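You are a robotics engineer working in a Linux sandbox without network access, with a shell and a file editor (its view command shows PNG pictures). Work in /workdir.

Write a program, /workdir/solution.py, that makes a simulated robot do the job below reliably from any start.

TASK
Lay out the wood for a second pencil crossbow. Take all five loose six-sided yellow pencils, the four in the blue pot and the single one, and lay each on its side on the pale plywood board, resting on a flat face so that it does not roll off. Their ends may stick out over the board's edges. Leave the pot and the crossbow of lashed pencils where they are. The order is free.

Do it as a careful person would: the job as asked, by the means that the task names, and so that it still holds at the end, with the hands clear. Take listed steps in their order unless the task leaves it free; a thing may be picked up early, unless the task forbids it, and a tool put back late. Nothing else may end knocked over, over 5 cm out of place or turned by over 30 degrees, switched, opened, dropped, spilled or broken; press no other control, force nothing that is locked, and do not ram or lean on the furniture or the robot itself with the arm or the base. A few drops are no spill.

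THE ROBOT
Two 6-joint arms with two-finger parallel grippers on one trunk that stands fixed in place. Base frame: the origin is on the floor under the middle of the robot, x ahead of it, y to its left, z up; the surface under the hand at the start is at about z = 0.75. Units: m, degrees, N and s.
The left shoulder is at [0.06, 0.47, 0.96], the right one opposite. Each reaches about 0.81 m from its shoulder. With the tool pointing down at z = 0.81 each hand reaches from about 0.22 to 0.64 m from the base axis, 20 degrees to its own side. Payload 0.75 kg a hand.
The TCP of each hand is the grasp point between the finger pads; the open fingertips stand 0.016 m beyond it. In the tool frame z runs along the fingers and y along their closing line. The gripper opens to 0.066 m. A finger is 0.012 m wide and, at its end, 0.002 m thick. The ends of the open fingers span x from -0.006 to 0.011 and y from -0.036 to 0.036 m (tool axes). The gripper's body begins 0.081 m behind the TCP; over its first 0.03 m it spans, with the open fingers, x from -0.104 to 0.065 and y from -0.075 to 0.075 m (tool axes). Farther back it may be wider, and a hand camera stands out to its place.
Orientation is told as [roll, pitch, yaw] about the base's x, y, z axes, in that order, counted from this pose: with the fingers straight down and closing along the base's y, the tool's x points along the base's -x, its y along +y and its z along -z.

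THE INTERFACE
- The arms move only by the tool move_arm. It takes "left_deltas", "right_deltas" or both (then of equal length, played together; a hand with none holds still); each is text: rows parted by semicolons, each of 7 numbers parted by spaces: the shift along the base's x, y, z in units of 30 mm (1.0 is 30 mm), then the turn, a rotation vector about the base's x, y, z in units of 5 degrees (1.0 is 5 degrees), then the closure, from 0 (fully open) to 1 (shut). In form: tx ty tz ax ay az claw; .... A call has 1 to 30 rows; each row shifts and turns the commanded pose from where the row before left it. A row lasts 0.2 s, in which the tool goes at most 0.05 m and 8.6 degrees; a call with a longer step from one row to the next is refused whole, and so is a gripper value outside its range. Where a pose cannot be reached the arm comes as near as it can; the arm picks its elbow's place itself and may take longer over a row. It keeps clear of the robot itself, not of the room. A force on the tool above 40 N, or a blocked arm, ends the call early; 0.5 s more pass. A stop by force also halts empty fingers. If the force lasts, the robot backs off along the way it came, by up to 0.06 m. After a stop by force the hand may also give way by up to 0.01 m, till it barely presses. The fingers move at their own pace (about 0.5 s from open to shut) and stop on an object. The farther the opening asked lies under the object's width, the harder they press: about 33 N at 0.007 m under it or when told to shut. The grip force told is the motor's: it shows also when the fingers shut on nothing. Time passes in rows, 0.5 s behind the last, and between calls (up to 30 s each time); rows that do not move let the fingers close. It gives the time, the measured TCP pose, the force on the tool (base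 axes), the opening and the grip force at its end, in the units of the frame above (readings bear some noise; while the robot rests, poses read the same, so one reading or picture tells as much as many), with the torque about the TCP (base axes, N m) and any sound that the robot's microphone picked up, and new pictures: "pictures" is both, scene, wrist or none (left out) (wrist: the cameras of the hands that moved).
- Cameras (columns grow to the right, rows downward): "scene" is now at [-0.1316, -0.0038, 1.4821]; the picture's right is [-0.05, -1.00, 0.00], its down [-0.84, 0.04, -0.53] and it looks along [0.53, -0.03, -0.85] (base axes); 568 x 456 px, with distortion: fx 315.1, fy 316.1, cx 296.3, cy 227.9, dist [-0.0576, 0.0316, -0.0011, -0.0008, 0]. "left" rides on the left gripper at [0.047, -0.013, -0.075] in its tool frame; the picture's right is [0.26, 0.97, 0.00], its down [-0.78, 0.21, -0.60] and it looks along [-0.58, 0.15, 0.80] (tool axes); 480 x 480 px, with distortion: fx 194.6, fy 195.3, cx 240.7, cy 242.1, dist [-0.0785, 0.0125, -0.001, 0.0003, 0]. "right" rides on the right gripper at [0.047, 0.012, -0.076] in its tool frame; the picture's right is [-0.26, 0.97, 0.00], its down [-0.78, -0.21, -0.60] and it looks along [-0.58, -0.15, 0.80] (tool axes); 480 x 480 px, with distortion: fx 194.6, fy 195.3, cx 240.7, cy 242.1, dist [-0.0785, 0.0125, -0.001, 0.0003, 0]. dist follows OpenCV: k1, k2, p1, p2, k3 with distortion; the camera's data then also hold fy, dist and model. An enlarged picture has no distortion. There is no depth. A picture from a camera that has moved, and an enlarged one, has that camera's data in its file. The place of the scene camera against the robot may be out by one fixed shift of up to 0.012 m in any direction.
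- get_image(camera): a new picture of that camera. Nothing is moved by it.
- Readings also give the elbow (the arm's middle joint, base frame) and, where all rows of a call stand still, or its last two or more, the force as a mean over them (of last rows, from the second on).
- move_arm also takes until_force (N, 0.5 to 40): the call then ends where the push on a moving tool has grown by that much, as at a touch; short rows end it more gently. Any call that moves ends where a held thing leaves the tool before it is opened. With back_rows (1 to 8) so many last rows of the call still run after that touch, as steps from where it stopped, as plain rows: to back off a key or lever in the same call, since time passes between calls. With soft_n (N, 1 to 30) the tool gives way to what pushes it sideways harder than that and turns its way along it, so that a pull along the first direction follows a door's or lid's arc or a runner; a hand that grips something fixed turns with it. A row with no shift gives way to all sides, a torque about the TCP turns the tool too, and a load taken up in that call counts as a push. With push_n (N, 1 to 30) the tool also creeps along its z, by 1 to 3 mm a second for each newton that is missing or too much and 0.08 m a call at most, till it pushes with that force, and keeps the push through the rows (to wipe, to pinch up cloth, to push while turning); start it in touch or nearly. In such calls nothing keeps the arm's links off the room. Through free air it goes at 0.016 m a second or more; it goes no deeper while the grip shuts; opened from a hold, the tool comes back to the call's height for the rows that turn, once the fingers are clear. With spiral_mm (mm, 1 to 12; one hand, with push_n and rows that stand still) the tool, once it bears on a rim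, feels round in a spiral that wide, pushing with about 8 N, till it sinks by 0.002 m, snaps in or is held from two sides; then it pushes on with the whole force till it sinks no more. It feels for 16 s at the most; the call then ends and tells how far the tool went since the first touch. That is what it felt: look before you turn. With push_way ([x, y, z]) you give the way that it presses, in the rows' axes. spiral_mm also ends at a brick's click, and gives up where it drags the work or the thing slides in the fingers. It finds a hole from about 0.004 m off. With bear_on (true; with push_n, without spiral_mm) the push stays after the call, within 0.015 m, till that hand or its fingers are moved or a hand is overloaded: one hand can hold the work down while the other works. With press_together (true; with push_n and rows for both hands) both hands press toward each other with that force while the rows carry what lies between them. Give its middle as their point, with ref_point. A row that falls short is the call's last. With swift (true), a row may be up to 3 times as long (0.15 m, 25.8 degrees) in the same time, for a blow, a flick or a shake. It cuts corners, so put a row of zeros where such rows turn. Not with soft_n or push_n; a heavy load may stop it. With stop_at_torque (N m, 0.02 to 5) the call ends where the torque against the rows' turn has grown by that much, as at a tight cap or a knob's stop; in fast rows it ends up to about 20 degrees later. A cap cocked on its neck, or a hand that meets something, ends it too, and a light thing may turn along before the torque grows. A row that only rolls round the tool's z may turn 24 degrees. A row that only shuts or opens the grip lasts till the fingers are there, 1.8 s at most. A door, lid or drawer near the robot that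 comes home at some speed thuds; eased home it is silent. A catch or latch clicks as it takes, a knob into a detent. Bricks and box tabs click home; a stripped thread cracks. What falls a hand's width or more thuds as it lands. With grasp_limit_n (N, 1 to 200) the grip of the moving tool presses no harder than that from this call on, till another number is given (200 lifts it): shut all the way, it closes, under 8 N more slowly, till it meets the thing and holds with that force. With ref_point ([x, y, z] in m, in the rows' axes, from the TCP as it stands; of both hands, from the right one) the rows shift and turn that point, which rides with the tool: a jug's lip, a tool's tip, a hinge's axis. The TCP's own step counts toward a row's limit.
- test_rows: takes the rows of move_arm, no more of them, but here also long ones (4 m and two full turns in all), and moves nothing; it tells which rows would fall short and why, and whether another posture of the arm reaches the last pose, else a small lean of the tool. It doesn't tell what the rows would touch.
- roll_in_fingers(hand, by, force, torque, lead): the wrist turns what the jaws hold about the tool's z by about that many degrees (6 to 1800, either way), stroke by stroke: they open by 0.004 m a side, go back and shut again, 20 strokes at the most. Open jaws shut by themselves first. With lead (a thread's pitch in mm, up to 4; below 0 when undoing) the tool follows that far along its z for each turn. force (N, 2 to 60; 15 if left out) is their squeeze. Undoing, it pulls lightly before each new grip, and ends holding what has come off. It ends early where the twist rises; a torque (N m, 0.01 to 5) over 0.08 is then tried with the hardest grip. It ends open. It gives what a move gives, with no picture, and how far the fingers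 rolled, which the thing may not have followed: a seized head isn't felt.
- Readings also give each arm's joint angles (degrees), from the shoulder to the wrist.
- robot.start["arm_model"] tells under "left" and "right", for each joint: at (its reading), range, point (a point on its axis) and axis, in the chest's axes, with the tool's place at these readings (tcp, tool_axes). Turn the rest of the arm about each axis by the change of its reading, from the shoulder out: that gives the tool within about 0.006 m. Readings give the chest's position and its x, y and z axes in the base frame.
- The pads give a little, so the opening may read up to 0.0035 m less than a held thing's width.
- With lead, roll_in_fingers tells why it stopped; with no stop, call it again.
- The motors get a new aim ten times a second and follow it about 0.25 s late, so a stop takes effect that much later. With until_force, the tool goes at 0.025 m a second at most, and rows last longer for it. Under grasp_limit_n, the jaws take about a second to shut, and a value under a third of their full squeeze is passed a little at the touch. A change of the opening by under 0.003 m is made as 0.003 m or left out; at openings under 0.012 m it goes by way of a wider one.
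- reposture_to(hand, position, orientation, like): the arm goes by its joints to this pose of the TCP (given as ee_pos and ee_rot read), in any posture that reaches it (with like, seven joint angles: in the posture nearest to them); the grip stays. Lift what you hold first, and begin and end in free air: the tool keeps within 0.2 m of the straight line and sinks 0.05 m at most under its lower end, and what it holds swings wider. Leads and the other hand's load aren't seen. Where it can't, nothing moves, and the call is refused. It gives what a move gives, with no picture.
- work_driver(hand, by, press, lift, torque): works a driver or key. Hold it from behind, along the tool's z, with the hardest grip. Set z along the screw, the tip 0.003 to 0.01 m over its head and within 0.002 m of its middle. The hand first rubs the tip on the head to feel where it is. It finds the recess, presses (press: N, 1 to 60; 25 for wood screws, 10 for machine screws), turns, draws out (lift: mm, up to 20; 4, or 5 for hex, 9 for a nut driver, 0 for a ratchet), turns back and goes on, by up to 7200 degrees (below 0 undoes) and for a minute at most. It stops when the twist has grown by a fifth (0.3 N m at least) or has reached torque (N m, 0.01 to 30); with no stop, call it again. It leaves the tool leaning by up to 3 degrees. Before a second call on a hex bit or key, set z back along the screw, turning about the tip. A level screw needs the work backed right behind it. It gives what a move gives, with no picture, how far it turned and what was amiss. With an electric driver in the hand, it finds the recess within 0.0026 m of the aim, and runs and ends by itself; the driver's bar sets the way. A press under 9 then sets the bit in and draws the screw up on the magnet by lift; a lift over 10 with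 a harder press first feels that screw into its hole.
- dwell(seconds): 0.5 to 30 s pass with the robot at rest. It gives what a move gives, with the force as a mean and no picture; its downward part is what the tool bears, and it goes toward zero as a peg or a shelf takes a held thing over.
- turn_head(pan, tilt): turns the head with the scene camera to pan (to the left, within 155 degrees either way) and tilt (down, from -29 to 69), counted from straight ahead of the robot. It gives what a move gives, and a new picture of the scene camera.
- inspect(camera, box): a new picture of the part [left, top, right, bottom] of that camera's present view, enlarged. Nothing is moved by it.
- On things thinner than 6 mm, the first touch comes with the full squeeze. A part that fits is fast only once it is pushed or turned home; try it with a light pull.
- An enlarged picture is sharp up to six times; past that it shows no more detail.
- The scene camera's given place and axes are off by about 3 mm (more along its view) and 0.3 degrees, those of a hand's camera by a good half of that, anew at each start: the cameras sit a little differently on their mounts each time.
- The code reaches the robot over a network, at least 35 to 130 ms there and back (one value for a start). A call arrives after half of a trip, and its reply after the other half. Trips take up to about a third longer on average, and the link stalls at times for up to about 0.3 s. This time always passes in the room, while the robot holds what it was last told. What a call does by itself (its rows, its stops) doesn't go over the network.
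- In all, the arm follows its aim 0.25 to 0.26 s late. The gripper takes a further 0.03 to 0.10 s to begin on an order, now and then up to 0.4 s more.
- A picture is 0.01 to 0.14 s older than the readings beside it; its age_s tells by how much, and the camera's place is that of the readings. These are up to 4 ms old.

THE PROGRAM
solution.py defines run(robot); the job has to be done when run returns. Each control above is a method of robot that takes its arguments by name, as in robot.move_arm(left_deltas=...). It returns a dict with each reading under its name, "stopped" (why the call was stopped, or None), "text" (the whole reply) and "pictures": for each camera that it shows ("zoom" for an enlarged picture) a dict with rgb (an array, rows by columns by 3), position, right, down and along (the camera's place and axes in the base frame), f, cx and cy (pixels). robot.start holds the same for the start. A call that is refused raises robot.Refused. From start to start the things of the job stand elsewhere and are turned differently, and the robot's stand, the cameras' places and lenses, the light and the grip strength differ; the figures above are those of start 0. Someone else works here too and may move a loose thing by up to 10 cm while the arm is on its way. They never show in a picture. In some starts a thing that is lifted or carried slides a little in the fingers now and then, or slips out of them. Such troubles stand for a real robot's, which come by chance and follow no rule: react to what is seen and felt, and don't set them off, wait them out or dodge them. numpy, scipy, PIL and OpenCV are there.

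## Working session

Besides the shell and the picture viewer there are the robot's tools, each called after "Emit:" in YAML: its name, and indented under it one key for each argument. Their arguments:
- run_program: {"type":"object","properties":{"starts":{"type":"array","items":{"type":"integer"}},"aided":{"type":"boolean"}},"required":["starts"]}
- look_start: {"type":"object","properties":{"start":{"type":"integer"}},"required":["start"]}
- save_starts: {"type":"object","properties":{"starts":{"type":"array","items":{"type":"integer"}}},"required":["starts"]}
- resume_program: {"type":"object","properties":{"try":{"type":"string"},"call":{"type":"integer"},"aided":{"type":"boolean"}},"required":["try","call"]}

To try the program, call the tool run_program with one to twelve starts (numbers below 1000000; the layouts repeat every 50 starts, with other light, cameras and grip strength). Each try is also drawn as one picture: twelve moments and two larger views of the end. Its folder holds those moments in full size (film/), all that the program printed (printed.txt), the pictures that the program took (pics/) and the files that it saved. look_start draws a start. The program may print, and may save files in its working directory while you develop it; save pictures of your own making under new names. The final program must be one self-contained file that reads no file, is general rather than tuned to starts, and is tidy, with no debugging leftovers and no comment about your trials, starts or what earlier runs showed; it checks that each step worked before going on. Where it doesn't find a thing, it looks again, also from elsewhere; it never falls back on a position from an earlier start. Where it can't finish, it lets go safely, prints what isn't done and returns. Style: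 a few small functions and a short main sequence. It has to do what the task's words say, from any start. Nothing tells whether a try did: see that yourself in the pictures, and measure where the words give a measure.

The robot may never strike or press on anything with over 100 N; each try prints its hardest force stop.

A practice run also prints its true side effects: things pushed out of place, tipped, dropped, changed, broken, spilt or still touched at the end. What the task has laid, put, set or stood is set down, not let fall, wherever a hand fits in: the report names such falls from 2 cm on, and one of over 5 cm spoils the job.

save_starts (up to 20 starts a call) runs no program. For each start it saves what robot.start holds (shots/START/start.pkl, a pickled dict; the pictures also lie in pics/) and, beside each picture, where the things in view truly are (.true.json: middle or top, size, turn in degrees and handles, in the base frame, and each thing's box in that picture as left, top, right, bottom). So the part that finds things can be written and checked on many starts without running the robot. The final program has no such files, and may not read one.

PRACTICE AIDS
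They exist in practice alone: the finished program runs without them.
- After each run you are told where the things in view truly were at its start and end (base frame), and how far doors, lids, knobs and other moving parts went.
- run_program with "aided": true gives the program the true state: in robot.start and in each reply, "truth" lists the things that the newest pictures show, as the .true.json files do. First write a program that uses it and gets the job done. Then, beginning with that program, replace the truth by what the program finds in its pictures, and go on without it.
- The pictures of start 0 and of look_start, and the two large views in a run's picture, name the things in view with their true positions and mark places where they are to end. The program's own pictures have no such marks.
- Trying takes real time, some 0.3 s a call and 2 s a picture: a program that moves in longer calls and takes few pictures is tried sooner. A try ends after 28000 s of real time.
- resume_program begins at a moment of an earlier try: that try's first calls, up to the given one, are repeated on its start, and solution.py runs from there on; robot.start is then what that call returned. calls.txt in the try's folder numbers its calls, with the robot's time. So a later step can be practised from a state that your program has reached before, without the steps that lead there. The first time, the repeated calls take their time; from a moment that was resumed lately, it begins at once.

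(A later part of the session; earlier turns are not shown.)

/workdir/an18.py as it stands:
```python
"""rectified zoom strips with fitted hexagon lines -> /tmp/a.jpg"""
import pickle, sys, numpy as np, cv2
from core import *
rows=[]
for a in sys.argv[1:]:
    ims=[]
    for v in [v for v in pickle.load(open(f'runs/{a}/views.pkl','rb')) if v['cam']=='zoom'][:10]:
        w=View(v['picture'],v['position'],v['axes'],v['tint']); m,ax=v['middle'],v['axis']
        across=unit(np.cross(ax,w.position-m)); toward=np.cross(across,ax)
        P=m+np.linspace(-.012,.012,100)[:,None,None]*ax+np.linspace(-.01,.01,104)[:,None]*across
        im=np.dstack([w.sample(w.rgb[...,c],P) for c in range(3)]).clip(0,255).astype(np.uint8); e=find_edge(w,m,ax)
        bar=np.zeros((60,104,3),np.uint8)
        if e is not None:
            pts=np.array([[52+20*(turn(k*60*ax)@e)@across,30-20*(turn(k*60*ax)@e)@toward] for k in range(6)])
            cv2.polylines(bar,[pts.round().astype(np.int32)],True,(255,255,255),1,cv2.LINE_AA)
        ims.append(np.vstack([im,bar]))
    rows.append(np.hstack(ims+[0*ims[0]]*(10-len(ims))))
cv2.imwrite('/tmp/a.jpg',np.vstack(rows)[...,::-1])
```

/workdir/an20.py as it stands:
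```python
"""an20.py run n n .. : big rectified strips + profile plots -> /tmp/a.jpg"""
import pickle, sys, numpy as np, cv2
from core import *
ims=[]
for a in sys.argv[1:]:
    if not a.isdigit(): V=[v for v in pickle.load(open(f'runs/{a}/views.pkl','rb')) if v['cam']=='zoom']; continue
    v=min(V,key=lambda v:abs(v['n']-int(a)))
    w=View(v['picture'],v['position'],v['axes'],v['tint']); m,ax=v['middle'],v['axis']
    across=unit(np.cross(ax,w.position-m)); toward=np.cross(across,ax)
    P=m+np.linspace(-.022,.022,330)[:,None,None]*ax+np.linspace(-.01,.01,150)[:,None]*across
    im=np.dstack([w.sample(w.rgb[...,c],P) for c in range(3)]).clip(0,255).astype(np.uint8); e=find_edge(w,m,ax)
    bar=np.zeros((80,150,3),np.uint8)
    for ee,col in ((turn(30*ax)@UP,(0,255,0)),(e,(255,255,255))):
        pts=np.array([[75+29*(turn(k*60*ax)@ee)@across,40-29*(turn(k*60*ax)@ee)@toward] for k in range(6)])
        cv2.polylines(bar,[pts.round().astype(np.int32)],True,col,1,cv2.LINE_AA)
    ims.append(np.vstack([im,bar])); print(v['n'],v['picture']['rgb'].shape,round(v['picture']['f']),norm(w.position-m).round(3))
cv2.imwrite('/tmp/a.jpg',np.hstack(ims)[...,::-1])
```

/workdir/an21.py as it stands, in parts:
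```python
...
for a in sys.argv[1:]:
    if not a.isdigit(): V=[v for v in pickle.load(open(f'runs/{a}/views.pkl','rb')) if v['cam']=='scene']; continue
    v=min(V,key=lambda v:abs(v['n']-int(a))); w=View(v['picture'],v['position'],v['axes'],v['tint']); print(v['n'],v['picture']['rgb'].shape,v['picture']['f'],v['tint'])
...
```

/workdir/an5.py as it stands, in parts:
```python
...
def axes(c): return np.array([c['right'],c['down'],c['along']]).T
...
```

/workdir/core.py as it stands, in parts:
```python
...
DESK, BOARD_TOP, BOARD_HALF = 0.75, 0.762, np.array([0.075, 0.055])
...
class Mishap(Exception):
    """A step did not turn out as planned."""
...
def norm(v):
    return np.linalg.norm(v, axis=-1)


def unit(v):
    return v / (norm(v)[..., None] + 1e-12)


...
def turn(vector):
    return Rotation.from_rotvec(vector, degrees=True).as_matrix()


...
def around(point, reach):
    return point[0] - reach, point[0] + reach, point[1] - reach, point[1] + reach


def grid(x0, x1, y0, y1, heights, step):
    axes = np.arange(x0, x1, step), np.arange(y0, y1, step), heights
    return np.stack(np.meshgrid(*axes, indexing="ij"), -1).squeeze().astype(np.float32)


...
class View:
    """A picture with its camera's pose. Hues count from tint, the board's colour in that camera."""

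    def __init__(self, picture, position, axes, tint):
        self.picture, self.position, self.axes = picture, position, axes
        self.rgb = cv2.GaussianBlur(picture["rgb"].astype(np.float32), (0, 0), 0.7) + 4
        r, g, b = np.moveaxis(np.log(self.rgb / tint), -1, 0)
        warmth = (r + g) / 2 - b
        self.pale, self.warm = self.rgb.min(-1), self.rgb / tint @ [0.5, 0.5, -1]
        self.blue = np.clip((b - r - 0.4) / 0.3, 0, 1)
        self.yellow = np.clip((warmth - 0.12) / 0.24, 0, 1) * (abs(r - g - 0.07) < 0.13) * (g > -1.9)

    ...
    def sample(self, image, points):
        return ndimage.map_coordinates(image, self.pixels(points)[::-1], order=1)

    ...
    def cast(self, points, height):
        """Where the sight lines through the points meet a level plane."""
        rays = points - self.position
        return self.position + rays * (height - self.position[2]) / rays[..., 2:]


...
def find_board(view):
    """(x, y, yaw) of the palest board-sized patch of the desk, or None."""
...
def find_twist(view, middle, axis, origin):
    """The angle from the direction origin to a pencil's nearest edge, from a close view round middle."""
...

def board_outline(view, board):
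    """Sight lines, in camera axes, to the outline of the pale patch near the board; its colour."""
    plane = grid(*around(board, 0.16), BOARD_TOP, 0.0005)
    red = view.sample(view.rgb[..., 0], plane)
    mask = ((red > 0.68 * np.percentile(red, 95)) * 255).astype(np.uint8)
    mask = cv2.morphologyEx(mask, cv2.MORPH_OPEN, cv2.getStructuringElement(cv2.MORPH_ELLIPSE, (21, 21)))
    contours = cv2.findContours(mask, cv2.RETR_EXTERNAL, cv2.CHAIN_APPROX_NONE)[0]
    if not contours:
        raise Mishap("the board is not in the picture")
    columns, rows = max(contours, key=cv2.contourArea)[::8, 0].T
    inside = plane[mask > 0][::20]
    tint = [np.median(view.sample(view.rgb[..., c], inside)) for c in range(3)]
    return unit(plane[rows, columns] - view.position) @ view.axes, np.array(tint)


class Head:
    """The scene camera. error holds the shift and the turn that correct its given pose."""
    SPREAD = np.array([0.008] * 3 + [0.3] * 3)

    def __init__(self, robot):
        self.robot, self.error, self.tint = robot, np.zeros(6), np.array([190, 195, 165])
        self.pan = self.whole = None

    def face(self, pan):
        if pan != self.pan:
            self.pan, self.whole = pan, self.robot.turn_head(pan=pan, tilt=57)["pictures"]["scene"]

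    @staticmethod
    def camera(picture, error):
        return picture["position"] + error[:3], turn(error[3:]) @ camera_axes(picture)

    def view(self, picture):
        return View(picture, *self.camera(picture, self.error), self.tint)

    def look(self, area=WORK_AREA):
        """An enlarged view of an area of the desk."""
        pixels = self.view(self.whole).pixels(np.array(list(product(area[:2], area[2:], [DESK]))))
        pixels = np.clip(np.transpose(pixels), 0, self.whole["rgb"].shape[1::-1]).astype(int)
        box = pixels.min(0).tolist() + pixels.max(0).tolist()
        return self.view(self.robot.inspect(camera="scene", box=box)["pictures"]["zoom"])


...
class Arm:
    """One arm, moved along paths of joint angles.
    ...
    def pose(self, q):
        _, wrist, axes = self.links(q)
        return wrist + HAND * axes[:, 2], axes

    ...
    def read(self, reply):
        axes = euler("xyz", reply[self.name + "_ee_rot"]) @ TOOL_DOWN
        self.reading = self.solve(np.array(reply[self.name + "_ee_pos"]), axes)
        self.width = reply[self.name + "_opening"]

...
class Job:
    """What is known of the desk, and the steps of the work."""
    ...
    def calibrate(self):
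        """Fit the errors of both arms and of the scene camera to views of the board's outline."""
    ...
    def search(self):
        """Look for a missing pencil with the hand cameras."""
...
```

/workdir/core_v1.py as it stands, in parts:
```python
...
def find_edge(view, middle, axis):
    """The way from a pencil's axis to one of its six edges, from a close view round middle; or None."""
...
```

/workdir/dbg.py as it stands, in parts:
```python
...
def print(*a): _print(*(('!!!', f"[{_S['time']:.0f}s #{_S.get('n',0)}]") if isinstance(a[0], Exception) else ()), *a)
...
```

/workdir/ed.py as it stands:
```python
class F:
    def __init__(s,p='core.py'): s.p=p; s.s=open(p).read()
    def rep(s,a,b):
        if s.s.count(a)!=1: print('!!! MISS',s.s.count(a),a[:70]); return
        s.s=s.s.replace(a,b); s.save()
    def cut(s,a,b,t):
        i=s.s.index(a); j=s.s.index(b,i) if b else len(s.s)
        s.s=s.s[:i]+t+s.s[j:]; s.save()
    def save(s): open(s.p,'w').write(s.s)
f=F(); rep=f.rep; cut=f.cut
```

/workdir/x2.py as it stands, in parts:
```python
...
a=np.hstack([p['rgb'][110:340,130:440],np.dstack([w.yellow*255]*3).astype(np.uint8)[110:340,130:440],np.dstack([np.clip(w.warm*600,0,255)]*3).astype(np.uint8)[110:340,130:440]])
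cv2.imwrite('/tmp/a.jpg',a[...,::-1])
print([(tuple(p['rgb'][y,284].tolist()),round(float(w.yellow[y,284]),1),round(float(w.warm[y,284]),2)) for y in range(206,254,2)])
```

Emit:
run_program:
  starts: [1064,2015,366,517,868,919,401,562]

```text
start 1064: the program ran to its end; ended at 590 s after 220 calls; force stops 0; side effects: none; picture: runs/013_start1064/film.png
truly, at the start (base frame, m): yellow pencil middle [0.279, -0.227, 0.84], turned -90.0 degrees; plywood board middle [0.377, -0.061, 0.756], turned -178.0 degrees; yellow pencil middle [0.297, -0.192, 0.84], turned -90.0 degrees; yellow pencil middle [0.261, -0.173, 0.84], turned -90.0 degrees; yellow pencil middle [0.243, -0.208, 0.84], turned -90.0 degrees; yellow pencil middle [0.29, 0.25, 0.754], turned -90.0 degrees; rubber band middle [0.458, 0.109, 0.751]; pencil pot middle [0.27, -0.2, 0.8], turned -90.0 degrees; rubber band middle [0.632, 0.1, 0.751]; knotted rubber band middle [0.467, -0.355, 0.751]; knotted rubber band middle [0.474, -0.294, 0.751]; spare plastic dart middle [0.468, 0.333, 0.756], turned -88.0 degrees; spare plastic dart middle [0.498, 0.324, 0.756], turned -90.0 degrees; spare plastic dart middle [0.483, 0.333, 0.756], turned -89.0 degrees; red dart tray middle [0.49, 0.33, 0.758], turned -90.0 degrees; white plastic dart middle [0.563, -0.32, 0.751], turned -90.0 degrees
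truly, at the end (base frame, m): yellow pencil middle [0.378, -0.058, 0.765], turned -89.0 degrees; plywood board middle [0.377, -0.059, 0.756], turned -178.0 degrees; yellow pencil middle [0.38, -0.076, 0.765], turned -87.0 degrees; yellow pencil middle [0.373, -0.042, 0.765], turned -88.0 degrees; yellow pencil middle [0.378, -0.097, 0.765], turned -89.0 degrees; yellow pencil middle [0.375, -0.022, 0.766], turned 92.0 degrees; knotted rubber band middle [0.467, -0.355, 0.751]; spare plastic dart middle [0.468, 0.333, 0.756], turned -88.0 degrees; spare plastic dart middle [0.483, 0.333, 0.756], turned -89.0 degrees; red dart tray middle [0.49, 0.33, 0.758], turned -90.0 degrees; pencil pot middle [0.27, -0.2, 0.8], turned -90.0 degrees; spare plastic dart middle [0.498, 0.324, 0.756], turned -90.0 degrees; spare plastic dart middle [0.512, 0.331, 0.756], turned -91.0 degrees; pencil crossbow middle [0.268, -0.765, 0.76], turned -90.0 degrees; knotted rubber band middle [0.474, -0.294, 0.751]; clothes peg lever middle [0.514, -0.628, 0.759], turned to -0.0 degrees (shut 0.0, open 19.0)
truly, parts that move: red target paddle turns from 0 (shut) to 92 (open) degrees: -0 at the start, -0 to -0 on the way, -0 at the end; clothes peg lever turns from 0 (shut) to 19 (open) degrees: -0 at the start, -0 to -0 on the way, -0 at the end; blue target paddle turns from 0 (shut) to 92 (open) degrees: -0 at the start, -0 to -0 on the way, -0 at the end; clothes peg lever turns from 0 (shut) to 19 (open) degrees: -0 at the start, -0 to -0 on the way, -0 at the end; clothes peg lever turns from 0 (shut) to 19 (open) degrees: -0 at the start, -0 to -0 on the way, -0 at the end; lamp head turns from -50 (shut) to 25 (open) degrees: 0 at the start, 0 to 0 on the way, 0 at the end; clothes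 peg lever turns from 0 (shut) to 19 (open) degrees: -0 at the start, -0 to -0 on the way, -0 at the end
All five pencils lie on the board.
real 508 sim 589.6

start 2015: the program ran to its end; ended at 657 s after 249 calls; force stops 0; side effects: none; picture: runs/013_start2015/film.png
truly, at the start (base frame, m): yellow pencil middle [0.378, -0.227, 0.84], turned -90.0 degrees; plywood board middle [0.316, 0.033, 0.756], turned 145.0 degrees; yellow pencil middle [0.397, -0.192, 0.84], turned -90.0 degrees; yellow pencil middle [0.361, -0.173, 0.84], turned -90.0 degrees; yellow pencil middle [0.343, -0.208, 0.84], turned -90.0 degrees; yellow pencil middle [0.39, 0.25, 0.754], turned -90.0 degrees; pencil pot middle [0.37, -0.2, 0.8], turned -90.0 degrees; rubber band middle [0.559, 0.109, 0.751]; knotted rubber band middle [0.574, -0.294, 0.751]; knotted rubber band middle [0.567, -0.355, 0.751]; white plastic dart middle [0.663, -0.32, 0.751], turned -90.0 degrees; spare plastic dart middle [0.568, 0.333, 0.756], turned -88.0 degrees; spare plastic dart middle [0.583, 0.333, 0.756], turned -89.0 degrees; red dart tray middle [0.59, 0.33, 0.758], turned -90.0 degrees; spare plastic dart middle [0.598, 0.324, 0.756], turned -90.0 degrees; pen barrel middle [0.699, -0.318, 0.754], turned 93.0 degrees
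truly, at the end (base frame, m): yellow pencil middle [0.318, 0.034, 0.766], turned 144.0 degrees; plywood board middle [0.32, 0.032, 0.756], turned 145.0 degrees; yellow pencil middle [0.336, 0.025, 0.765], turned 144.0 degrees; yellow pencil middle [0.349, 0.013, 0.765], turned -36.0 degrees; yellow pencil middle [0.286, 0.055, 0.765], turned -40.0 degrees; yellow pencil middle [0.304, 0.041, 0.766], turned -35.0 degrees; pencil pot middle [0.371, -0.2, 0.8], turned -90.0 degrees; pencil crossbow middle [0.368, -0.765, 0.76], turned -90.0 degrees; knotted rubber band middle [0.567, -0.355, 0.751]; spare plastic dart middle [0.568, 0.333, 0.756], turned -88.0 degrees; spare plastic dart middle [0.583, 0.333, 0.756], turned -89.0 degrees; red dart tray middle [0.59, 0.33, 0.758], turned -90.0 degrees
truly, parts that move: red target paddle turns from 0 (shut) to 92 (open) degrees: -0 at the start, -0 to -0 on the way, -0 at the end; lamp head turns from -50 (shut) to 25 (open) degrees: 0 at the start, 0 to 0 on the way, 0 at the end; clothes peg lever turns from 0 (shut) to 19 (open) degrees: -0 at the start, -0 to -0 on the way, -0 at the end; blue target paddle turns from 0 (shut) to 92 (open) degrees: -0 at the start, -0 to -0 on the way, -0 at the end; clothes peg lever turns from 0 (shut) to 19 (open) degrees: -0 at the start, -0 to -0 on the way, -0 at the end; clothes peg lever turns from 0 (shut) to 19 (open) degrees: -0 at the start, -0 to -0 on the way, -0 at the end
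!!! [133s #42] the views of the board do not agree
All five pencils lie on the board.
real 568 sim 657.3

start 366: the program ran to its end; ended at 633 s after 234 calls; force stops 0; side effects: none; picture: runs/013_start366/film.png
truly, at the start (base frame, m): yellow pencil middle [0.329, -0.227, 0.84], turned -90.0 degrees; plywood board middle [0.3, 0.112, 0.756], turned -46.0 degrees; yellow pencil middle [0.347, -0.192, 0.84], turned -90.0 degrees; yellow pencil middle [0.311, -0.173, 0.84], turned -90.0 degrees; yellow pencil middle [0.293, -0.208, 0.84], turned -90.0 degrees; yellow pencil middle [0.34, 0.25, 0.754], turned -90.0 degrees; pencil pot middle [0.32, -0.2, 0.8], turned -90.0 degrees; rubber band middle [0.508, 0.109, 0.751]; knotted rubber band middle [0.524, -0.294, 0.751]; knotted rubber band middle [0.517, -0.355, 0.751]; white plastic dart middle [0.613, -0.32, 0.751], turned -90.0 degrees; lamp head middle [0.728, -0.306, 1.219], turned to 0.0 degrees (shut -50.0, open 25.0); spare plastic dart middle [0.518, 0.333, 0.756], turned -88.0 degrees; spare plastic dart middle [0.533, 0.333, 0.756], turned -89.0 degrees; spare plastic dart middle [0.548, 0.324, 0.756], turned -90.0 degrees; pen barrel middle [0.649, -0.318, 0.754], turned 93.0 degrees
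truly, at the end (base frame, m): yellow pencil middle [0.301, 0.113, 0.765], turned -46.0 degrees; plywood board middle [0.302, 0.112, 0.756], turned -46.0 degrees; yellow pencil middle [0.315, 0.099, 0.765], turned -47.0 degrees; yellow pencil middle [0.292, 0.124, 0.765], turned 134.0 degrees; yellow pencil middle [0.33, 0.085, 0.765], turned -46.0 degrees; yellow pencil middle [0.274, 0.137, 0.766], turned -46.0 degrees; pencil pot middle [0.32, -0.2, 0.8], turned -89.0 degrees; knotted rubber band middle [0.517, -0.355, 0.751]; pencil crossbow middle [0.318, -0.765, 0.76], turned -90.0 degrees; spare plastic dart middle [0.518, 0.333, 0.756], turned -88.0 degrees; spare plastic dart middle [0.533, 0.333, 0.756], turned -89.0 degrees; red dart tray middle [0.54, 0.33, 0.758], turned -90.0 degrees; knotted rubber band middle [0.524, -0.294, 0.751]; spare plastic dart middle [0.548, 0.324, 0.756], turned -90.0 degrees; clothes peg lever middle [0.564, -0.628, 0.759], turned to -0.0 degrees (shut 0.0, open 19.0); spare plastic dart middle [0.562, 0.331, 0.756], turned -91.0 degrees
truly, parts that move: lamp head turns from -50 (shut) to 25 (open) degrees: 0 at the start, 0 to 0 on the way, 0 at the end; red target paddle turns from 0 (shut) to 92 (open) degrees: -0 at the start, -0 to -0 on the way, -0 at the end; clothes peg lever turns from 0 (shut) to 19 (open) degrees: -0 at the start, -0 to -0 on the way, -0 at the end; blue target paddle turns from 0 (shut) to 92 (open) degrees: -0 at the start, -0 to -0 on the way, -0 at the end; clothes peg lever turns from 0 (shut) to 19 (open) degrees: -0 at the start, -0 to -0 on the way, -0 at the end; clothes peg lever turns from 0 (shut) to 19 (open) degrees: -0 at the start, -0 to -0 on the way, -0 at the end
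All five pencils lie on the board.
real 531 sim 632.5

start 517: the program ran to its end; ended at 570 s after 220 calls; force stops 0; side effects: none; picture: runs/013_start517/film.png
truly, at the start (base frame, m): yellow pencil middle [0.378, -0.227, 0.84], turned -90.0 degrees; plywood board middle [0.393, 0.002, 0.756], turned -165.0 degrees; yellow pencil middle [0.397, -0.192, 0.84], turned -90.0 degrees; yellow pencil middle [0.361, -0.173, 0.84], turned -90.0 degrees; yellow pencil middle [0.343, -0.208, 0.84], turned -90.0 degrees; yellow pencil middle [0.39, 0.25, 0.754], turned -90.0 degrees; pencil pot middle [0.37, -0.2, 0.8], turned -90.0 degrees; knotted rubber band middle [0.567, -0.355, 0.751]; knotted rubber band middle [0.574, -0.294, 0.751]; white plastic dart middle [0.663, -0.32, 0.751], turned -90.0 degrees; rubber band middle [0.559, 0.109, 0.751]; lamp head middle [0.778, -0.306, 1.219], turned to 0.0 degrees (shut -50.0, open 25.0); pen barrel middle [0.699, -0.318, 0.754], turned 93.0 degrees
truly, at the end (base frame, m): yellow pencil middle [0.39, 0.018, 0.765], turned 108.0 degrees; plywood board middle [0.395, 0.002, 0.756], turned -164.0 degrees; yellow pencil middle [0.396, -0.004, 0.765], turned 105.0 degrees; yellow pencil middle [0.405, -0.038, 0.765], turned -74.0 degrees; yellow pencil middle [0.401, -0.021, 0.765], turned -75.0 degrees; yellow pencil middle [0.385, 0.037, 0.766], turned -74.0 degrees; pencil pot middle [0.368, -0.2, 0.8], turned -89.0 degrees; pencil crossbow middle [0.368, -0.765, 0.76], turned -90.0 degrees; knotted rubber band middle [0.567, -0.355, 0.751]; spare plastic dart middle [0.568, 0.333, 0.756], turned -88.0 degrees; spare plastic dart middle [0.583, 0.333, 0.756], turned -89.0 degrees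; red dart tray middle [0.59, 0.33, 0.758], turned -90.0 degrees; knotted rubber band middle [0.574, -0.294, 0.751]; spare plastic dart middle [0.598, 0.324, 0.756], turned -90.0 degrees
truly, parts that move: lamp head turns from -50 (shut) to 25 (open) degrees: 0 at the start, 0 to 0 on the way, 0 at the end; red target paddle turns from 0 (shut) to 92 (open) degrees: -0 at the start, -0 to -0 on the way, -0 at the end; clothes peg lever turns from 0 (shut) to 19 (open) degrees: -0 at the start, -0 to -0 on the way, -0 at the end; blue target paddle turns from 0 (shut) to 92 (open) degrees: -0 at the start, -0 to -0 on the way, -0 at the end; clothes peg lever turns from 0 (shut) to 19 (open) degrees: -0 at the start, -0 to -0 on the way, -0 at the end; clothes peg lever turns from 0 (shut) to 19 (open) degrees: -0 at the start, -0 to -0 on the way, -0 at the end
All five pencils lie on the board.
real 497 sim 570.4

start 868: the program ran to its end; ended at 635 s after 236 calls; force stops 0; side effects: none; picture: runs/013_start868/film.png
truly, at the start (base frame, m): yellow pencil middle [0.328, -0.227, 0.84], turned -90.0 degrees; plywood board middle [0.299, 0.109, 0.756], turned -126.0 degrees; yellow pencil middle [0.347, -0.192, 0.84], turned -90.0 degrees; yellow pencil middle [0.311, -0.173, 0.84], turned -90.0 degrees; yellow pencil middle [0.293, -0.208, 0.84], turned -90.0 degrees; yellow pencil middle [0.34, 0.25, 0.754], turned -90.0 degrees; knotted rubber band middle [0.517, -0.355, 0.751]; knotted rubber band middle [0.524, -0.294, 0.751]; pencil pot middle [0.32, -0.2, 0.8], turned -90.0 degrees; rubber band middle [0.509, 0.109, 0.751]; white plastic dart middle [0.613, -0.32, 0.751], turned -90.0 degrees; pen barrel middle [0.649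, -0.318, 0.754], turned 93.0 degrees; lamp head middle [0.728, -0.306, 1.219], turned to 0.0 degrees (shut -50.0, open 25.0); spare plastic dart middle [0.518, 0.333, 0.756], turned -88.0 degrees; spare plastic dart middle [0.533, 0.333, 0.756], turned -89.0 degrees; spare plastic dart middle [0.548, 0.324, 0.756], turned -90.0 degrees
truly, at the end (base frame, m): yellow pencil middle [0.3, 0.106, 0.765], turned -37.0 degrees; plywood board middle [0.303, 0.105, 0.756], turned -126.0 degrees; yellow pencil middle [0.331, 0.083, 0.765], turned -37.0 degrees; yellow pencil middle [0.286, 0.119, 0.765], turned 145.0 degrees; yellow pencil middle [0.316, 0.094, 0.765], turned -35.0 degrees; yellow pencil middle [0.271, 0.126, 0.766], turned -36.0 degrees; pencil pot middle [0.319, -0.199, 0.8], turned -89.0 degrees; pencil crossbow middle [0.318, -0.765, 0.76], turned -90.0 degrees; knotted rubber band middle [0.517, -0.355, 0.751]; spare plastic dart middle [0.518, 0.333, 0.756], turned -88.0 degrees; spare plastic dart middle [0.533, 0.333, 0.756], turned -89.0 degrees; red dart tray middle [0.54, 0.33, 0.758], turned -90.0 degrees; spare plastic dart middle [0.548, 0.324, 0.756], turned -90.0 degrees; spare plastic dart middle [0.562, 0.331, 0.756], turned -91.0 degrees; clothes peg lever middle [0.564, -0.628, 0.759], turned to -0.0 degrees (shut 0.0, open 19.0); clothes peg middle [0.572, -0.625, 0.759], turned -90.0 degrees
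truly, parts that move: lamp head turns from -50 (shut) to 25 (open) degrees: 0 at the start, 0 to 0 on the way, 0 at the end; clothes peg lever turns from 0 (shut) to 19 (open) degrees: -0 at the start, -0 to -0 on the way, -0 at the end; red target paddle turns from 0 (shut) to 92 (open) degrees: -0 at the start, -0 to -0 on the way, -0 at the end; blue target paddle turns from 0 (shut) to 92 (open) degrees: -0 at the start, -0 to -0 on the way, -0 at the end; clothes peg lever turns from 0 (shut) to 19 (open) degrees: -0 at the start, -0 to -0 on the way, -0 at the end; clothes peg lever turns from 0 (shut) to 19 (open) degrees: -0 at the start, -0 to -0 on the way, -0 at the end
All five pencils lie on the board.
real 544 sim 634.8

start 919: the program ran to its end; ended at 792 s after 309 calls; force stops 0; side effects: none; picture: runs/013_start919/film.png
truly, at the start (base frame, m): yellow pencil middle [0.329, -0.227, 0.84], turned -90.0 degrees; plywood board middle [0.337, 0.112, 0.756], turned -24.0 degrees; yellow pencil middle [0.347, -0.192, 0.84], turned -90.0 degrees; yellow pencil middle [0.311, -0.173, 0.84], turned -90.0 degrees; yellow pencil middle [0.293, -0.208, 0.84], turned -90.0 degrees; yellow pencil middle [0.34, 0.25, 0.754], turned -90.0 degrees; pencil pot middle [0.32, -0.2, 0.8], turned -90.0 degrees; knotted rubber band middle [0.524, -0.294, 0.751]; knotted rubber band middle [0.517, -0.355, 0.751]; rubber band middle [0.508, 0.109, 0.751]; white plastic dart middle [0.613, -0.32, 0.751], turned -90.0 degrees; pen barrel middle [0.649, -0.318, 0.754], turned 93.0 degrees; rubber band middle [0.705, -0.158, 0.751]; rubber band middle [0.72, -0.158, 0.752]; spare plastic dart middle [0.518, 0.333, 0.756], turned -88.0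 degrees; rubber band middle [0.736, -0.172, 0.752]
truly, at the end (base frame, m): yellow pencil middle [0.356, 0.102, 0.765], turned 155.0 degrees; plywood board middle [0.335, 0.113, 0.756], turned -25.0 degrees; yellow pencil middle [0.336, 0.116, 0.765], turned -25.0 degrees; yellow pencil middle [0.302, 0.127, 0.765], turned -25.0 degrees; yellow pencil middle [0.318, 0.121, 0.766], turned -26.0 degrees; yellow pencil middle [0.372, 0.094, 0.766], turned -25.0 degrees; pencil pot middle [0.319, -0.2, 0.8], turned -89.0 degrees; knotted rubber band middle [0.517, -0.355, 0.751]; pencil crossbow middle [0.318, -0.765, 0.76], turned -90.0 degrees; spare plastic dart middle [0.518, 0.333, 0.756], turned -88.0 degrees; spare plastic dart middle [0.533, 0.333, 0.756], turned -89.0 degrees; red dart tray middle [0.54, 0.33, 0.758], turned -90.0 degrees; knotted rubber band middle [0.524, -0.294, 0.751]; spare plastic dart middle [0.548, 0.324, 0.756], turned -90.0 degrees; spare plastic dart middle [0.562, 0.331, 0.756], turned -91.0 degrees; clothes peg lever middle [0.564, -0.628, 0.759], turned to -0.0 degrees (shut 0.0, open 19.0)
truly, parts that move: clothes peg lever turns from 0 (shut) to 19 (open) degrees: -0 at the start, -0 to -0 on the way, -0 at the end; red target paddle turns from 0 (shut) to 92 (open) degrees: -0 at the start, -0 to -0 on the way, -0 at the end; blue target paddle turns from 0 (shut) to 92 (open) degrees: -0 at the start, -0 to -0 on the way, -0 at the end; lamp head turns from -50 (shut) to 25 (open) degrees: 0 at the start, 0 to 0 on the way, 0 at the end
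!!! [315s #110] the pencil has come to rest on an edge
!!! [571s #218] the pencil has come to rest on an edge
All five pencils lie on the board.
real 679 sim 791.6

start 401: the program ran to its end; ended at 598 s after 223 calls; force stops 0; side effects: none; picture: runs/013_start401/film.png
truly, at the start (base frame, m): yellow pencil middle [0.328, -0.227, 0.84], turned -90.0 degrees; plywood board middle [0.342, 0.104, 0.756], turned -72.0 degrees; yellow pencil middle [0.347, -0.192, 0.84], turned -90.0 degrees; yellow pencil middle [0.311, -0.173, 0.84], turned -90.0 degrees; yellow pencil middle [0.293, -0.208, 0.84], turned -90.0 degrees; yellow pencil middle [0.34, 0.25, 0.754], turned -90.0 degrees; pencil pot middle [0.32, -0.2, 0.8], turned -90.0 degrees; knotted rubber band middle [0.524, -0.294, 0.751]; knotted rubber band middle [0.517, -0.355, 0.751]; white plastic dart middle [0.613, -0.32, 0.751], turned -90.0 degrees; pen barrel middle [0.649, -0.318, 0.754], turned 93.0 degrees; rubber band middle [0.705, -0.158, 0.751]; rubber band middle [0.509, 0.109, 0.751]; rubber band middle [0.72, -0.158, 0.752]; rubber band middle [0.736, -0.172, 0.752]; rubber band middle [0.73, -0.14, 0.751]
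truly, at the end (base frame, m): yellow pencil middle [0.361, 0.107, 0.765], turned -159.0 degrees; plywood board middle [0.341, 0.103, 0.756], turned -73.0 degrees; yellow pencil middle [0.342, 0.102, 0.765], turned 18.0 degrees; yellow pencil middle [0.305, 0.09, 0.765], turned 18.0 degrees; yellow pencil middle [0.324, 0.097, 0.765], turned 18.0 degrees; yellow pencil middle [0.378, 0.118, 0.766], turned -162.0 degrees; pencil pot middle [0.32, -0.2, 0.8], turned -90.0 degrees; knotted rubber band middle [0.517, -0.355, 0.751]; pencil crossbow middle [0.318, -0.765, 0.76], turned -90.0 degrees; spare plastic dart middle [0.518, 0.333, 0.756], turned -88.0 degrees; spare plastic dart middle [0.533, 0.333, 0.756], turned -89.0 degrees; red dart tray middle [0.54, 0.33, 0.758], turned -90.0 degrees; knotted rubber band middle [0.524, -0.294, 0.751]; spare plastic dart middle [0.548, 0.324, 0.756], turned -90.0 degrees; spare plastic dart middle [0.562, 0.331, 0.756], turned -91.0 degrees; clothes peg lever middle [0.564, -0.628, 0.759], turned to -0.0 degrees (shut 0.0, open 19.0)
truly, parts that move: clothes peg lever turns from 0 (shut) to 19 (open) degrees: -0 at the start, -0 to -0 on the way, -0 at the end; red target paddle turns from 0 (shut) to 92 (open) degrees: -0 at the start, -0 to -0 on the way, -0 at the end; blue target paddle turns from 0 (shut) to 92 (open) degrees: -0 at the start, -0 to -0 on the way, -0 at the end; lamp head turns from -50 (shut) to 25 (open) degrees: 0 at the start, 0 to 0 on the way, 0 at the end
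All five pencils lie on the board.
real 522 sim 598.2

start 562: the program ran to its end; ended at 596 s after 227 calls; force stops 0; side effects: none; picture: runs/013_start562/film.png
truly, at the start (base frame, m): yellow pencil middle [0.279, -0.177, 0.84], turned -90.0 degrees; plywood board middle [0.341, 0.106, 0.756], turned -74.0 degrees; yellow pencil middle [0.297, -0.142, 0.84], turned -90.0 degrees; yellow pencil middle [0.261, -0.123, 0.84], turned -90.0 degrees; yellow pencil middle [0.243, -0.158, 0.84], turned -90.0 degrees; yellow pencil middle [0.29, 0.3, 0.754], turned -90.0 degrees; pencil pot middle [0.27, -0.15, 0.8], turned -90.0 degrees; rubber band middle [0.458, 0.159, 0.751]; knotted rubber band middle [0.474, -0.244, 0.751]; knotted rubber band middle [0.467, -0.305, 0.751]; rubber band middle [0.632, 0.15, 0.751]; white plastic dart middle [0.563, -0.27, 0.751], turned -90.0 degrees; spare plastic dart middle [0.468, 0.383, 0.756], turned -88.0 degrees; spare plastic dart middle [0.498, 0.374, 0.756], turned -90.0 degrees; spare plastic dart middle [0.483, 0.383, 0.756], turned -89.0 degrees; red dart tray middle [0.49, 0.38, 0.758], turned -90.0 degrees
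truly, at the end (base frame, m): yellow pencil middle [0.363, 0.112, 0.765], turned 15.0 degrees; plywood board middle [0.341, 0.106, 0.756], turned -74.0 degrees; yellow pencil middle [0.305, 0.096, 0.765], turned -164.0 degrees; yellow pencil middle [0.323, 0.1, 0.765], turned -165.0 degrees; yellow pencil middle [0.343, 0.106, 0.765], turned 16.0 degrees; yellow pencil middle [0.376, 0.116, 0.766], turned -164.0 degrees; spare plastic dart middle [0.468, 0.383, 0.756], turned -88.0 degrees; spare plastic dart middle [0.483, 0.383, 0.756], turned -89.0 degrees; pencil crossbow middle [0.268, -0.715, 0.76], turned -90.0 degrees; red dart tray middle [0.49, 0.38, 0.758], turned -90.0 degrees; spare plastic dart middle [0.498, 0.374, 0.756], turned -90.0 degrees; spare plastic dart middle [0.512, 0.381, 0.756], turned -91.0 degrees; clothes peg lever middle [0.514, -0.578, 0.759], turned to -0.0 degrees (shut 0.0, open 19.0); knotted rubber band middle [0.467, -0.305, 0.751]; clothes peg middle [0.522, -0.575, 0.759], turned -90.0 degrees; red target paddle middle [0.609, 0.425, 0.807], turned to -0.0 degrees (shut 0.0, open 92.0)
truly, parts that move: red target paddle turns from 0 (shut) to 92 (open) degrees: -0 at the start, -0 to -0 on the way, -0 at the end; clothes peg lever turns from 0 (shut) to 19 (open) degrees: -0 at the start, -0 to -0 on the way, -0 at the end; blue target paddle turns from 0 (shut) to 92 (open) degrees: -0 at the start, -0 to -0 on the way, -0 at the end; clothes peg lever turns from 0 (shut) to 19 (open) degrees: -0 at the start, -0 to -0 on the way, -0 at the end; clothes peg lever turns from 0 (shut) to 19 (open) degrees: -0 at the start, -0 to -0 on the way, -0 at the end; lamp head turns from -50 (shut) to 25 (open) degrees: 0 at the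 start, 0 to 0 on the way, 0 at the end
All five pencils lie on the board.
real 518 sim 595.7
```

```bash
cd /workdir && cp core.py core_v2.py && cat > an24.py <<'E'
"""per placing: in-hand twist/width, width at placing, roll, height off, after-release twist"""
import pickle, sys, re, glob, numpy as np
from core import *
class R: start=pickle.load(open('shots/0/start.pkl','rb'))
A={n:Arm(R,n) for n in('left','right')}
for p in sorted(sum((glob.glob(f'runs/{a}*/log.txt') for a in sys.argv[1:]),[])):
    out=''; st=0
    for l in open(p):
        if 'choose' in l: arm=A[l.split('choose ')[1].split()[0]]; st=1; h=[np.array(x.split(),float) for x in re.findall(r'\[([^\]]*)\]',l.split('held')[1])]
        m=re.search(r'twist (\S+) w (\S+) (\S+)',l)
        if m: out+=f" [t{m[1]}" if st==1 else f" >{m[1]}]"; st=2
        m=re.search(r'settle off \[(.*)\] F.* w (0.00\d*) q \[(.*)\]',l)
        if m:
            ax=arm.pose(np.array(m[3].split(),float))[1]; out+=f" w{float(m[2])*1000:.1f} r{round(np.degrees(np.arcsin(ax[2,1]))*-np.sign(h[1][0]))} z{float(m[1].split()[2]):.0f}"
    print(p.split('/')[1][9:],out)
E
python3 an24.py 013; head -8 runs/013_start2015/log.txt | cut -c1-200
```

```text
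1064  [t-1 w6.3 r-1 z-0 >30] [t-4 w6.7 r8 z-1 >29] [t13 w5.9 r0 z1 >-27] [t19 w5.9 r32 z0 >29] [t-16 w5.9 r15 z1 >-26]
2015  [t-24 w5.9 r-32 z0 >-25] [t-1 w6.4 r0 z-0 >29] [t26 w5.9 r-24 z1 >-28] [t-27 w6.0 r24 z2 >28] [t10 w6.2 r-16 z2 >-28]
366  [t-1 w6.4 r1 z-0 >29] [t-5 w6.2 r9 z1 >29] [t-26 w6.0 r-24 z-1 >-29] [t16 w6.3 r-16 z-1 >-29] [t0 w6.6 r0 z-0 >-28]
401  [t2 w6.5 r0 z-0 >-27] [t-30 w6.1 r23 z1 >27] [t15 w6.1 r32 z0 >-26] [t6 w6.1 r-7 z1 >30] [t-3 w6.5 r7 z-1 >30]
517  [t0 w6.6 r0 z1 >-29] [t26 w6.0 r24 z0 >28] [t-29 w6.0 r24 z-1 >28] [t12 w6.3 r-8 z0 >-28] [t6 w6.6 r-8 z1 >-30]
562  [t0 w6.4 r0 z2 >27] [t14 w5.9 r-8 z1 >27] [t-3 w6.2 r8 z-1 >29] [t19 w5.7 r-24 z0 >25] [t-7 w6.4 r8 z0 >-29]
868  [t-3 w6.3 r-1 z1 >29] [t-28 w5.9 r23 z-1 >-29] [t-19 w5.9 r-32 z-1 >-29] [t3 w6.6 r-8 z-0 >29] [t19 w5.9 r-24 z-1 >-29]
919  [t2 w6.2 r0 z0 >-29] [t-29 w6.0 r23 z1 >3] [t16 w6.0 r-16 z-1 >30] [t-28 w6.0 r16 z1 >-30] [t2 w6.5 r0 z-1 >1] [t6 w6.0 r-8 z-0 >-29] [t21 w5.7 r24 z0 >-28]
!!! [133s #42] the views of the board do not agree
[254s #78] calib 
   left [-0.36  0.03 -0.16  0.62 -1.88 -6.01] [-1.1 -0.1 -0.3] [-0.19  0.21  0.02] 
   right [-0.28 -0.77  0.35  0.   -1.76  1.29] [-0.6  2.5 -0.4] [ 0.12  0.29 -0.02] [  8.8  -0.1 -10. ] [-0.16  0.03 -0.32] cpu 2.8
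[275s #87] scan cpu 1.0 
   [ 0.385 -0.226  0.84 ] lean 12.9  
   [ 0.405 -0.192  0.841] lean 11.9  
   [ 0.352 -0.207  0.839] lean 15.2  
```

```bash
cd /workdir && cat > an25.py <<'E'
"""replay first calibration of runs: per-view median miss"""
import pickle, sys, glob, numpy as np, core
from core import *
def replay(a, show=False):
    V=pickle.load(open(f'runs/{a}/views.pkl','rb'))
    class R: start=pickle.load(open('shots/0/start.pkl','rb')); Refused=ValueError
    j=Job(R); W=[View(v['picture'],v['position'],v['axes'],v['tint']) for v in V[:12]]
    for arm in j.arms:
        v=[v for v in V if v['cam']==arm.name][0]; p,ax=arm.pose(v['picture']['joints']); arm.mount=ax.T@(v['position']-p),ax.T@v['axes']
    j.locate=lambda: setattr(j,'board',find_board(W[0])); j.make_way=lambda:0
    j.look_round=lambda arm,*a: [w for w,v in zip(W,V) if v['cam']==arm.name]; j.head.look=lambda *a: W[11]
    med=[]; om=np.median
    class NP:
        def __getattr__(s,n): return getattr(np,n)
        def median(s,x,**k):
            r=om(x,**k)
            if np.ndim(r)==0 and r<.1: med.append(round(r*1000,2))
            return r
    core.np=NP()
    try: j.calibrate()
    except Mishap as m: print(m)
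    core.np=np; print(a,*med)
    if show:
        ims=[]
        for w in W[1:]:
            pl=grid(*around(j.board,.16),BOARD_TOP,.002); im=np.dstack([w.sample(w.rgb[...,c],pl) for c in range(3)]).clip(0,255).astype(np.uint8)
            r=board_outline(w,j.board)[0]@w.axes.T; P=((w.cast(w.position+r,BOARD_TOP)-pl[0,0])/.002).round().astype(int).clip(0,159); im[P[:,0],P[:,1]]=255,0,0; ims.append(im[:160,:160])
        ims.append(0*ims[0]); cv2.imwrite('/tmp/a.jpg',np.vstack([np.hstack(ims[:6]),np.hstack(ims[6:])])[...,::-1])
for i,a in enumerate(sys.argv[1:]): replay(a,i==0)
E
python3 an25.py 013_start2015 013_start919 013_start366 013_start868 013_start517
```

```text
the views of the board do not agree
013_start2015 0.82 0.38 0.15 0.24 0.14 24.62 0.18 0.38 0.2 0.17 0.15
013_start919 0.15 0.26 0.16 0.15 0.24 0.21 0.15 0.17 0.24 0.19 0.14
013_start366 0.13 0.14 0.2 0.15 0.23 0.14 0.18 0.36 0.27 0.13 0.14
013_start868 0.22 0.17 0.15 0.15 0.27 0.14 0.17 0.22 0.2 0.13 0.14
013_start517 0.22 0.2 0.38 0.29 0.25 0.16 0.19 0.23 0.16 0.17 0.17
```

View /tmp/a.jpg

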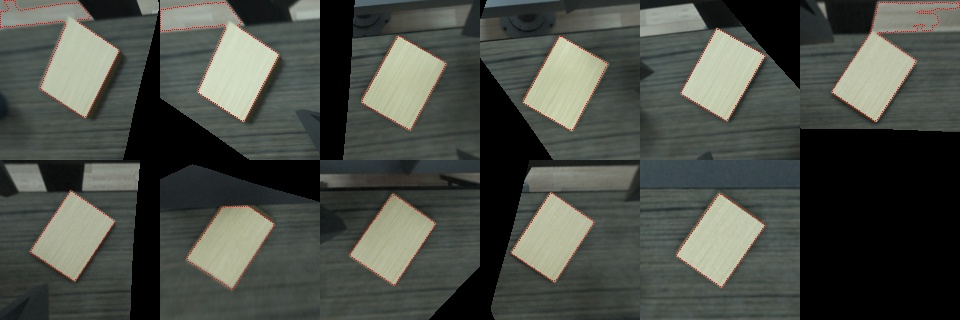

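```bash
cd /workdir && python3 - <<'E'
from ed import *
cut('def board_outline','class Head','''def board_outline(view, board):
    """Sight lines, in camera axes, to the outline of the pale patch near the board; its colour."""
    plane = grid(*around(board, 0.16), BOARD_TOP, 0.0005)
    red, near = view.sample(view.rgb[..., 0], plane), norm(plane[..., :2] - board[:2]) < 0.07
    mask = (red > 0.7 * np.percentile(red[near], 70)).astype(np.uint8)
    mask = cv2.morphologyEx(mask, cv2.MORPH_OPEN, cv2.getStructuringElement(cv2.MORPH_ELLIPSE, (21, 21)))
    inside = plane[near & (ndimage.uniform_filter(mask * 1.0, 120) > 0.8)]
    if not len(inside):
        raise Mishap("the board is not in the picture")
    columns, rows = np.vstack(cv2.findContours(mask, cv2.RETR_EXTERNAL, cv2.CHAIN_APPROX_NONE)[0])[::8, 0].T
    outline = plane[rows, columns]
    outline = outline[norm(outline - np.median(inside, axis=0)) < norm(BOARD_HALF) + 0.005]
    tint = [np.median(view.sample(view.rgb[..., c], inside)) for c in range(3)]
    return unit(outline - view.position) @ view.axes, np.array(tint)


''')
E
python3 an25.py 013_start2015 $(cd runs; ls -d 013_* 011_* 010_* | grep -v 2015) | cut -c1-90; python3 - <<'E'
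from ed import *
for n in ('an20.py','an18.py'):
    s=open(n).read().replace('e=find_edge(w,m,ax)','e=turn(find_twist(w,m,ax,toward)*ax)@toward'); open(n,'w').write(s)
E
grep twist runs/013_start919/log.txt | cut -c1-40 | tr '\n' ';'; python3 an20.py 013_start919 110 209 218 265
```

```text
013_start2015 0.16 0.12 0.15 0.22 0.14 0.19 0.17 0.37 0.24 0.13 0.15
010_start4 0.18 0.34 0.19 0.2 0.28 0.25 0.17 0.33 0.19 0.2 0.1
010_start5 0.16 0.16 0.21 0.44 0.27 0.21 0.16 0.25 0.14 0.21 0.13
010_start6 0.2 0.16 0.14 0.23 0.21 0.16 0.17 0.36 0.36 0.34 0.15
011_start0 0.23 0.24 0.17 0.19 0.27 0.13 0.2 0.29 0.31 0.13 0.15
011_start10 0.28 0.27 0.15 0.19 0.15 0.12 0.15 0.36 0.34 0.2 0.14
011_start11 0.15 0.17 0.17 0.22 0.16 0.24 0.39 0.23 0.17 0.17 0.14
011_start12 0.16 0.18 0.22 0.22 0.25 0.15 0.17 0.28 0.36 0.18 0.16
011_start13 0.11 0.15 0.18 0.2 0.18 0.16 0.13 0.24 0.14 0.15 0.1
011_start7 0.28 0.25 0.22 0.24 0.3 0.18 0.2 0.2 0.19 0.16 0.13
011_start8 0.16 0.17 0.37 0.2 0.22 0.23 0.2 0.28 0.27 0.16 0.15
011_start9 0.17 0.15 0.3 0.3 0.14 0.18 0.21 0.19 0.18 0.2 0.15
013_start1064 0.25 0.16 0.23 0.22 0.2 0.2 0.2 0.44 0.27 0.17 0.18
013_start366 0.11 0.12 0.23 0.16 0.24 0.13 0.17 0.32 0.25 0.16 0.12
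013_start401 0.17 0.15 0.22 0.21 0.19 0.2 0.13 0.25 0.29 0.17 0.15
013_start517 0.21 0.22 0.35 0.29 0.16 0.17 0.17 0.28 0.2 0.17 0.16
013_start562 0.17 0.18 0.2 0.21 0.25 0.18 0.17 0.18 0.24 0.21 0.14
013_start868 0.23 0.19 0.15 0.13 0.24 0.21 0.15 0.22 0.16 0.13 0.14
013_start919 0.14 0.31 0.16 0.15 0.22 0.22 0.14 0.19 0.28 0.2 0.14
[213s #69]    twist 2 w None None;[227s #78]    twist -29 w None None;[287s #100]    twist -29 w None None;[315s #110]    twist 3 w None None;[383s #136]    twist 16 w None None;[402s #146]    twist 30 w None None;[482s #178]    twist -28 w None None;[498s #187]    twist -30 w None None;[549s #209]    twist 2 w None None;[571s #218]    twist 1 w None None;[635s #243]    twist 6 w None None;[654s #252]    twist -29 w None None;[740s #286]    twist 21 w None None;[752s #294]    twist -28 w None None;110 (480, 480, 3) 1099 0.13
209 (480, 480, 3) 1136 0.089
218 (480, 480, 3) 1098 0.133
252 (480, 480, 3) 1101 0.133
```

View /tmp/a.jpg

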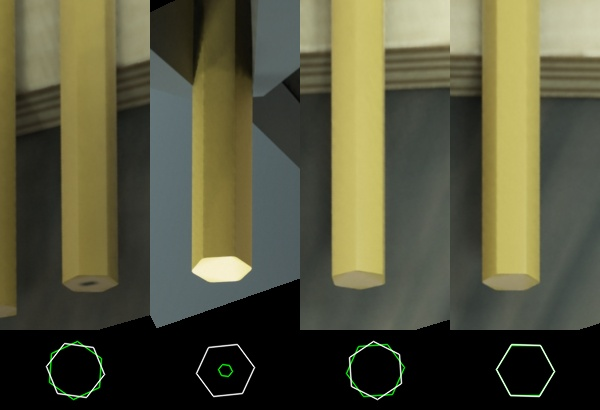

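```bash
cd /workdir && for r in runs/01[013]_*; do echo -n "${r#*start}:"; grep -m1 choose $r/log.txt | grep -o "left \[[^]]*\]" | tr -d 'left\n'; echo -n "  "; done; echo; cat mdbg.py; timeout 500 python3 mdbg.py 10 f 2>&1 | cut -c1-220 | tail -32
```

```text
4: [0.393 0.249 0.754]  5: [0.333 0.203 0.754]  6: [0.337 0.251 0.754]  0: [0.285 0.25  0.754]  10: [0.293 0.197 0.754]  11: [0.297 0.251 0.754]  12: [0.292 0.298 0.754]  13: [0.391 0.251 0.754]  7: [0.392 0.199 0.754]  8: [0.343 0.302 0.754]  9: [0.344 0.302 0.754]  1064: [0.286 0.254 0.754]  2015:  366: [0.344 0.25  0.754]  401: [0.338 0.25  0.754]  517: [0.392 0.252 0.754]  562: [0.292 0.298 0.754]  868: [0.341 0.254 0.754]  919: [0.348 0.248 0.754]  
import sys, mock, core
from mock import *
m = Mock(int(sys.argv[1]), len(sys.argv) > 2)
def e(p): 
    t = min(m.pencils(), key=lambda t: mismatch(p, t)); return f"{p.centre.round(3)} lean {np.degrees(np.arccos(p.axis[2])):.0f} err {((p.centre - t.centre) * 1000).round()}"
def wrap(name, after):
    f = getattr(Job, name)
    def g(s, *a, **k): r = f(s, *a, **k); after(s, r); return r
    setattr(Job, name, g)
wrap('scan', lambda s, r: print(round(m.t), 'scan', len(r), [e(p) for p in r if min(norm(p.centre - t.centre) for t in m.pencils()) > .006]))
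wrap('survey', lambda s, r: print('  survey potted', len(s.potted), 'laid', len(s.laid), [e(p) for p in s.strays]))
wrap('choose', lambda s, r: print('  choose', r[0].name, e(r[1]), r[2].opening, round(r[2].cost, 1)))
run(m)
  choose right [ 0.277 -0.227  0.84 ] lean 12 err [-1. -0.  0.] 0.024 2.1
307 scan 3 []
  survey potted 3 laid 2 []
  choose right [ 0.296 -0.193  0.84 ] lean 13 err [-1. -1.  0.] 0.024 1.6
MOCK board moved 338
the pencil has come to rest on an edge
372 scan 2 []
  survey potted 2 laid 2 ['[0.317 0.053 0.766] lean 90 err [-1.  0. -0.]']
  choose right [ 0.242 -0.208  0.84 ] lean 12 err [-1. -0.  0.] 0.024 1.7
the right arm stopped: MOCK slip
MOCK board moved 409
413 scan 2 []
  survey potted 1 laid 2 ['[ 0.335 -0.046  0.766] lean 90 err [-27. 103.  12.]']
432 scan 1 ['[ 0.351 -0.111  0.754] lean 90 err [-11.  38.   0.]']
  choose right [ 0.351 -0.111  0.754] lean 90 err [-11.  38.   0.] 0.024 2.6
the board has been moved
  survey potted 1 laid 2 ['[0.315 0.098 0.766] lean 90 err [-1.  1. -0.]']
the pencil has come to rest on an edge
518 scan 1 []
  survey potted 1 laid 2 ['[0.315 0.098 0.766] lean 90 err [-1.  1. -0.]', '[0.281 0.126 0.766] lean 90 err [-1.  1. -0.]']
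546 scan 4 []
  choose left [0.281 0.125 0.766] lean 90 err [-0. -0.  0.] 0.024 2.5
610 scan 1 []
  survey potted 1 laid 3 ['[0.315 0.098 0.766] lean 90 err [-1.  1. -0.]']
635 scan 4 []
  choose left [0.316 0.097 0.766] lean 90 err [-0. -1.  0.] 0.014 8.8
691 scan 1 []
  survey potted 1 laid 4 []
  choose right [ 0.261 -0.174  0.841] lean 12 err [-0. -0.  1.] 0.024 1.8
754 scan 0 []
  survey potted 0 laid 5 []
All five pencils lie on the board.
```

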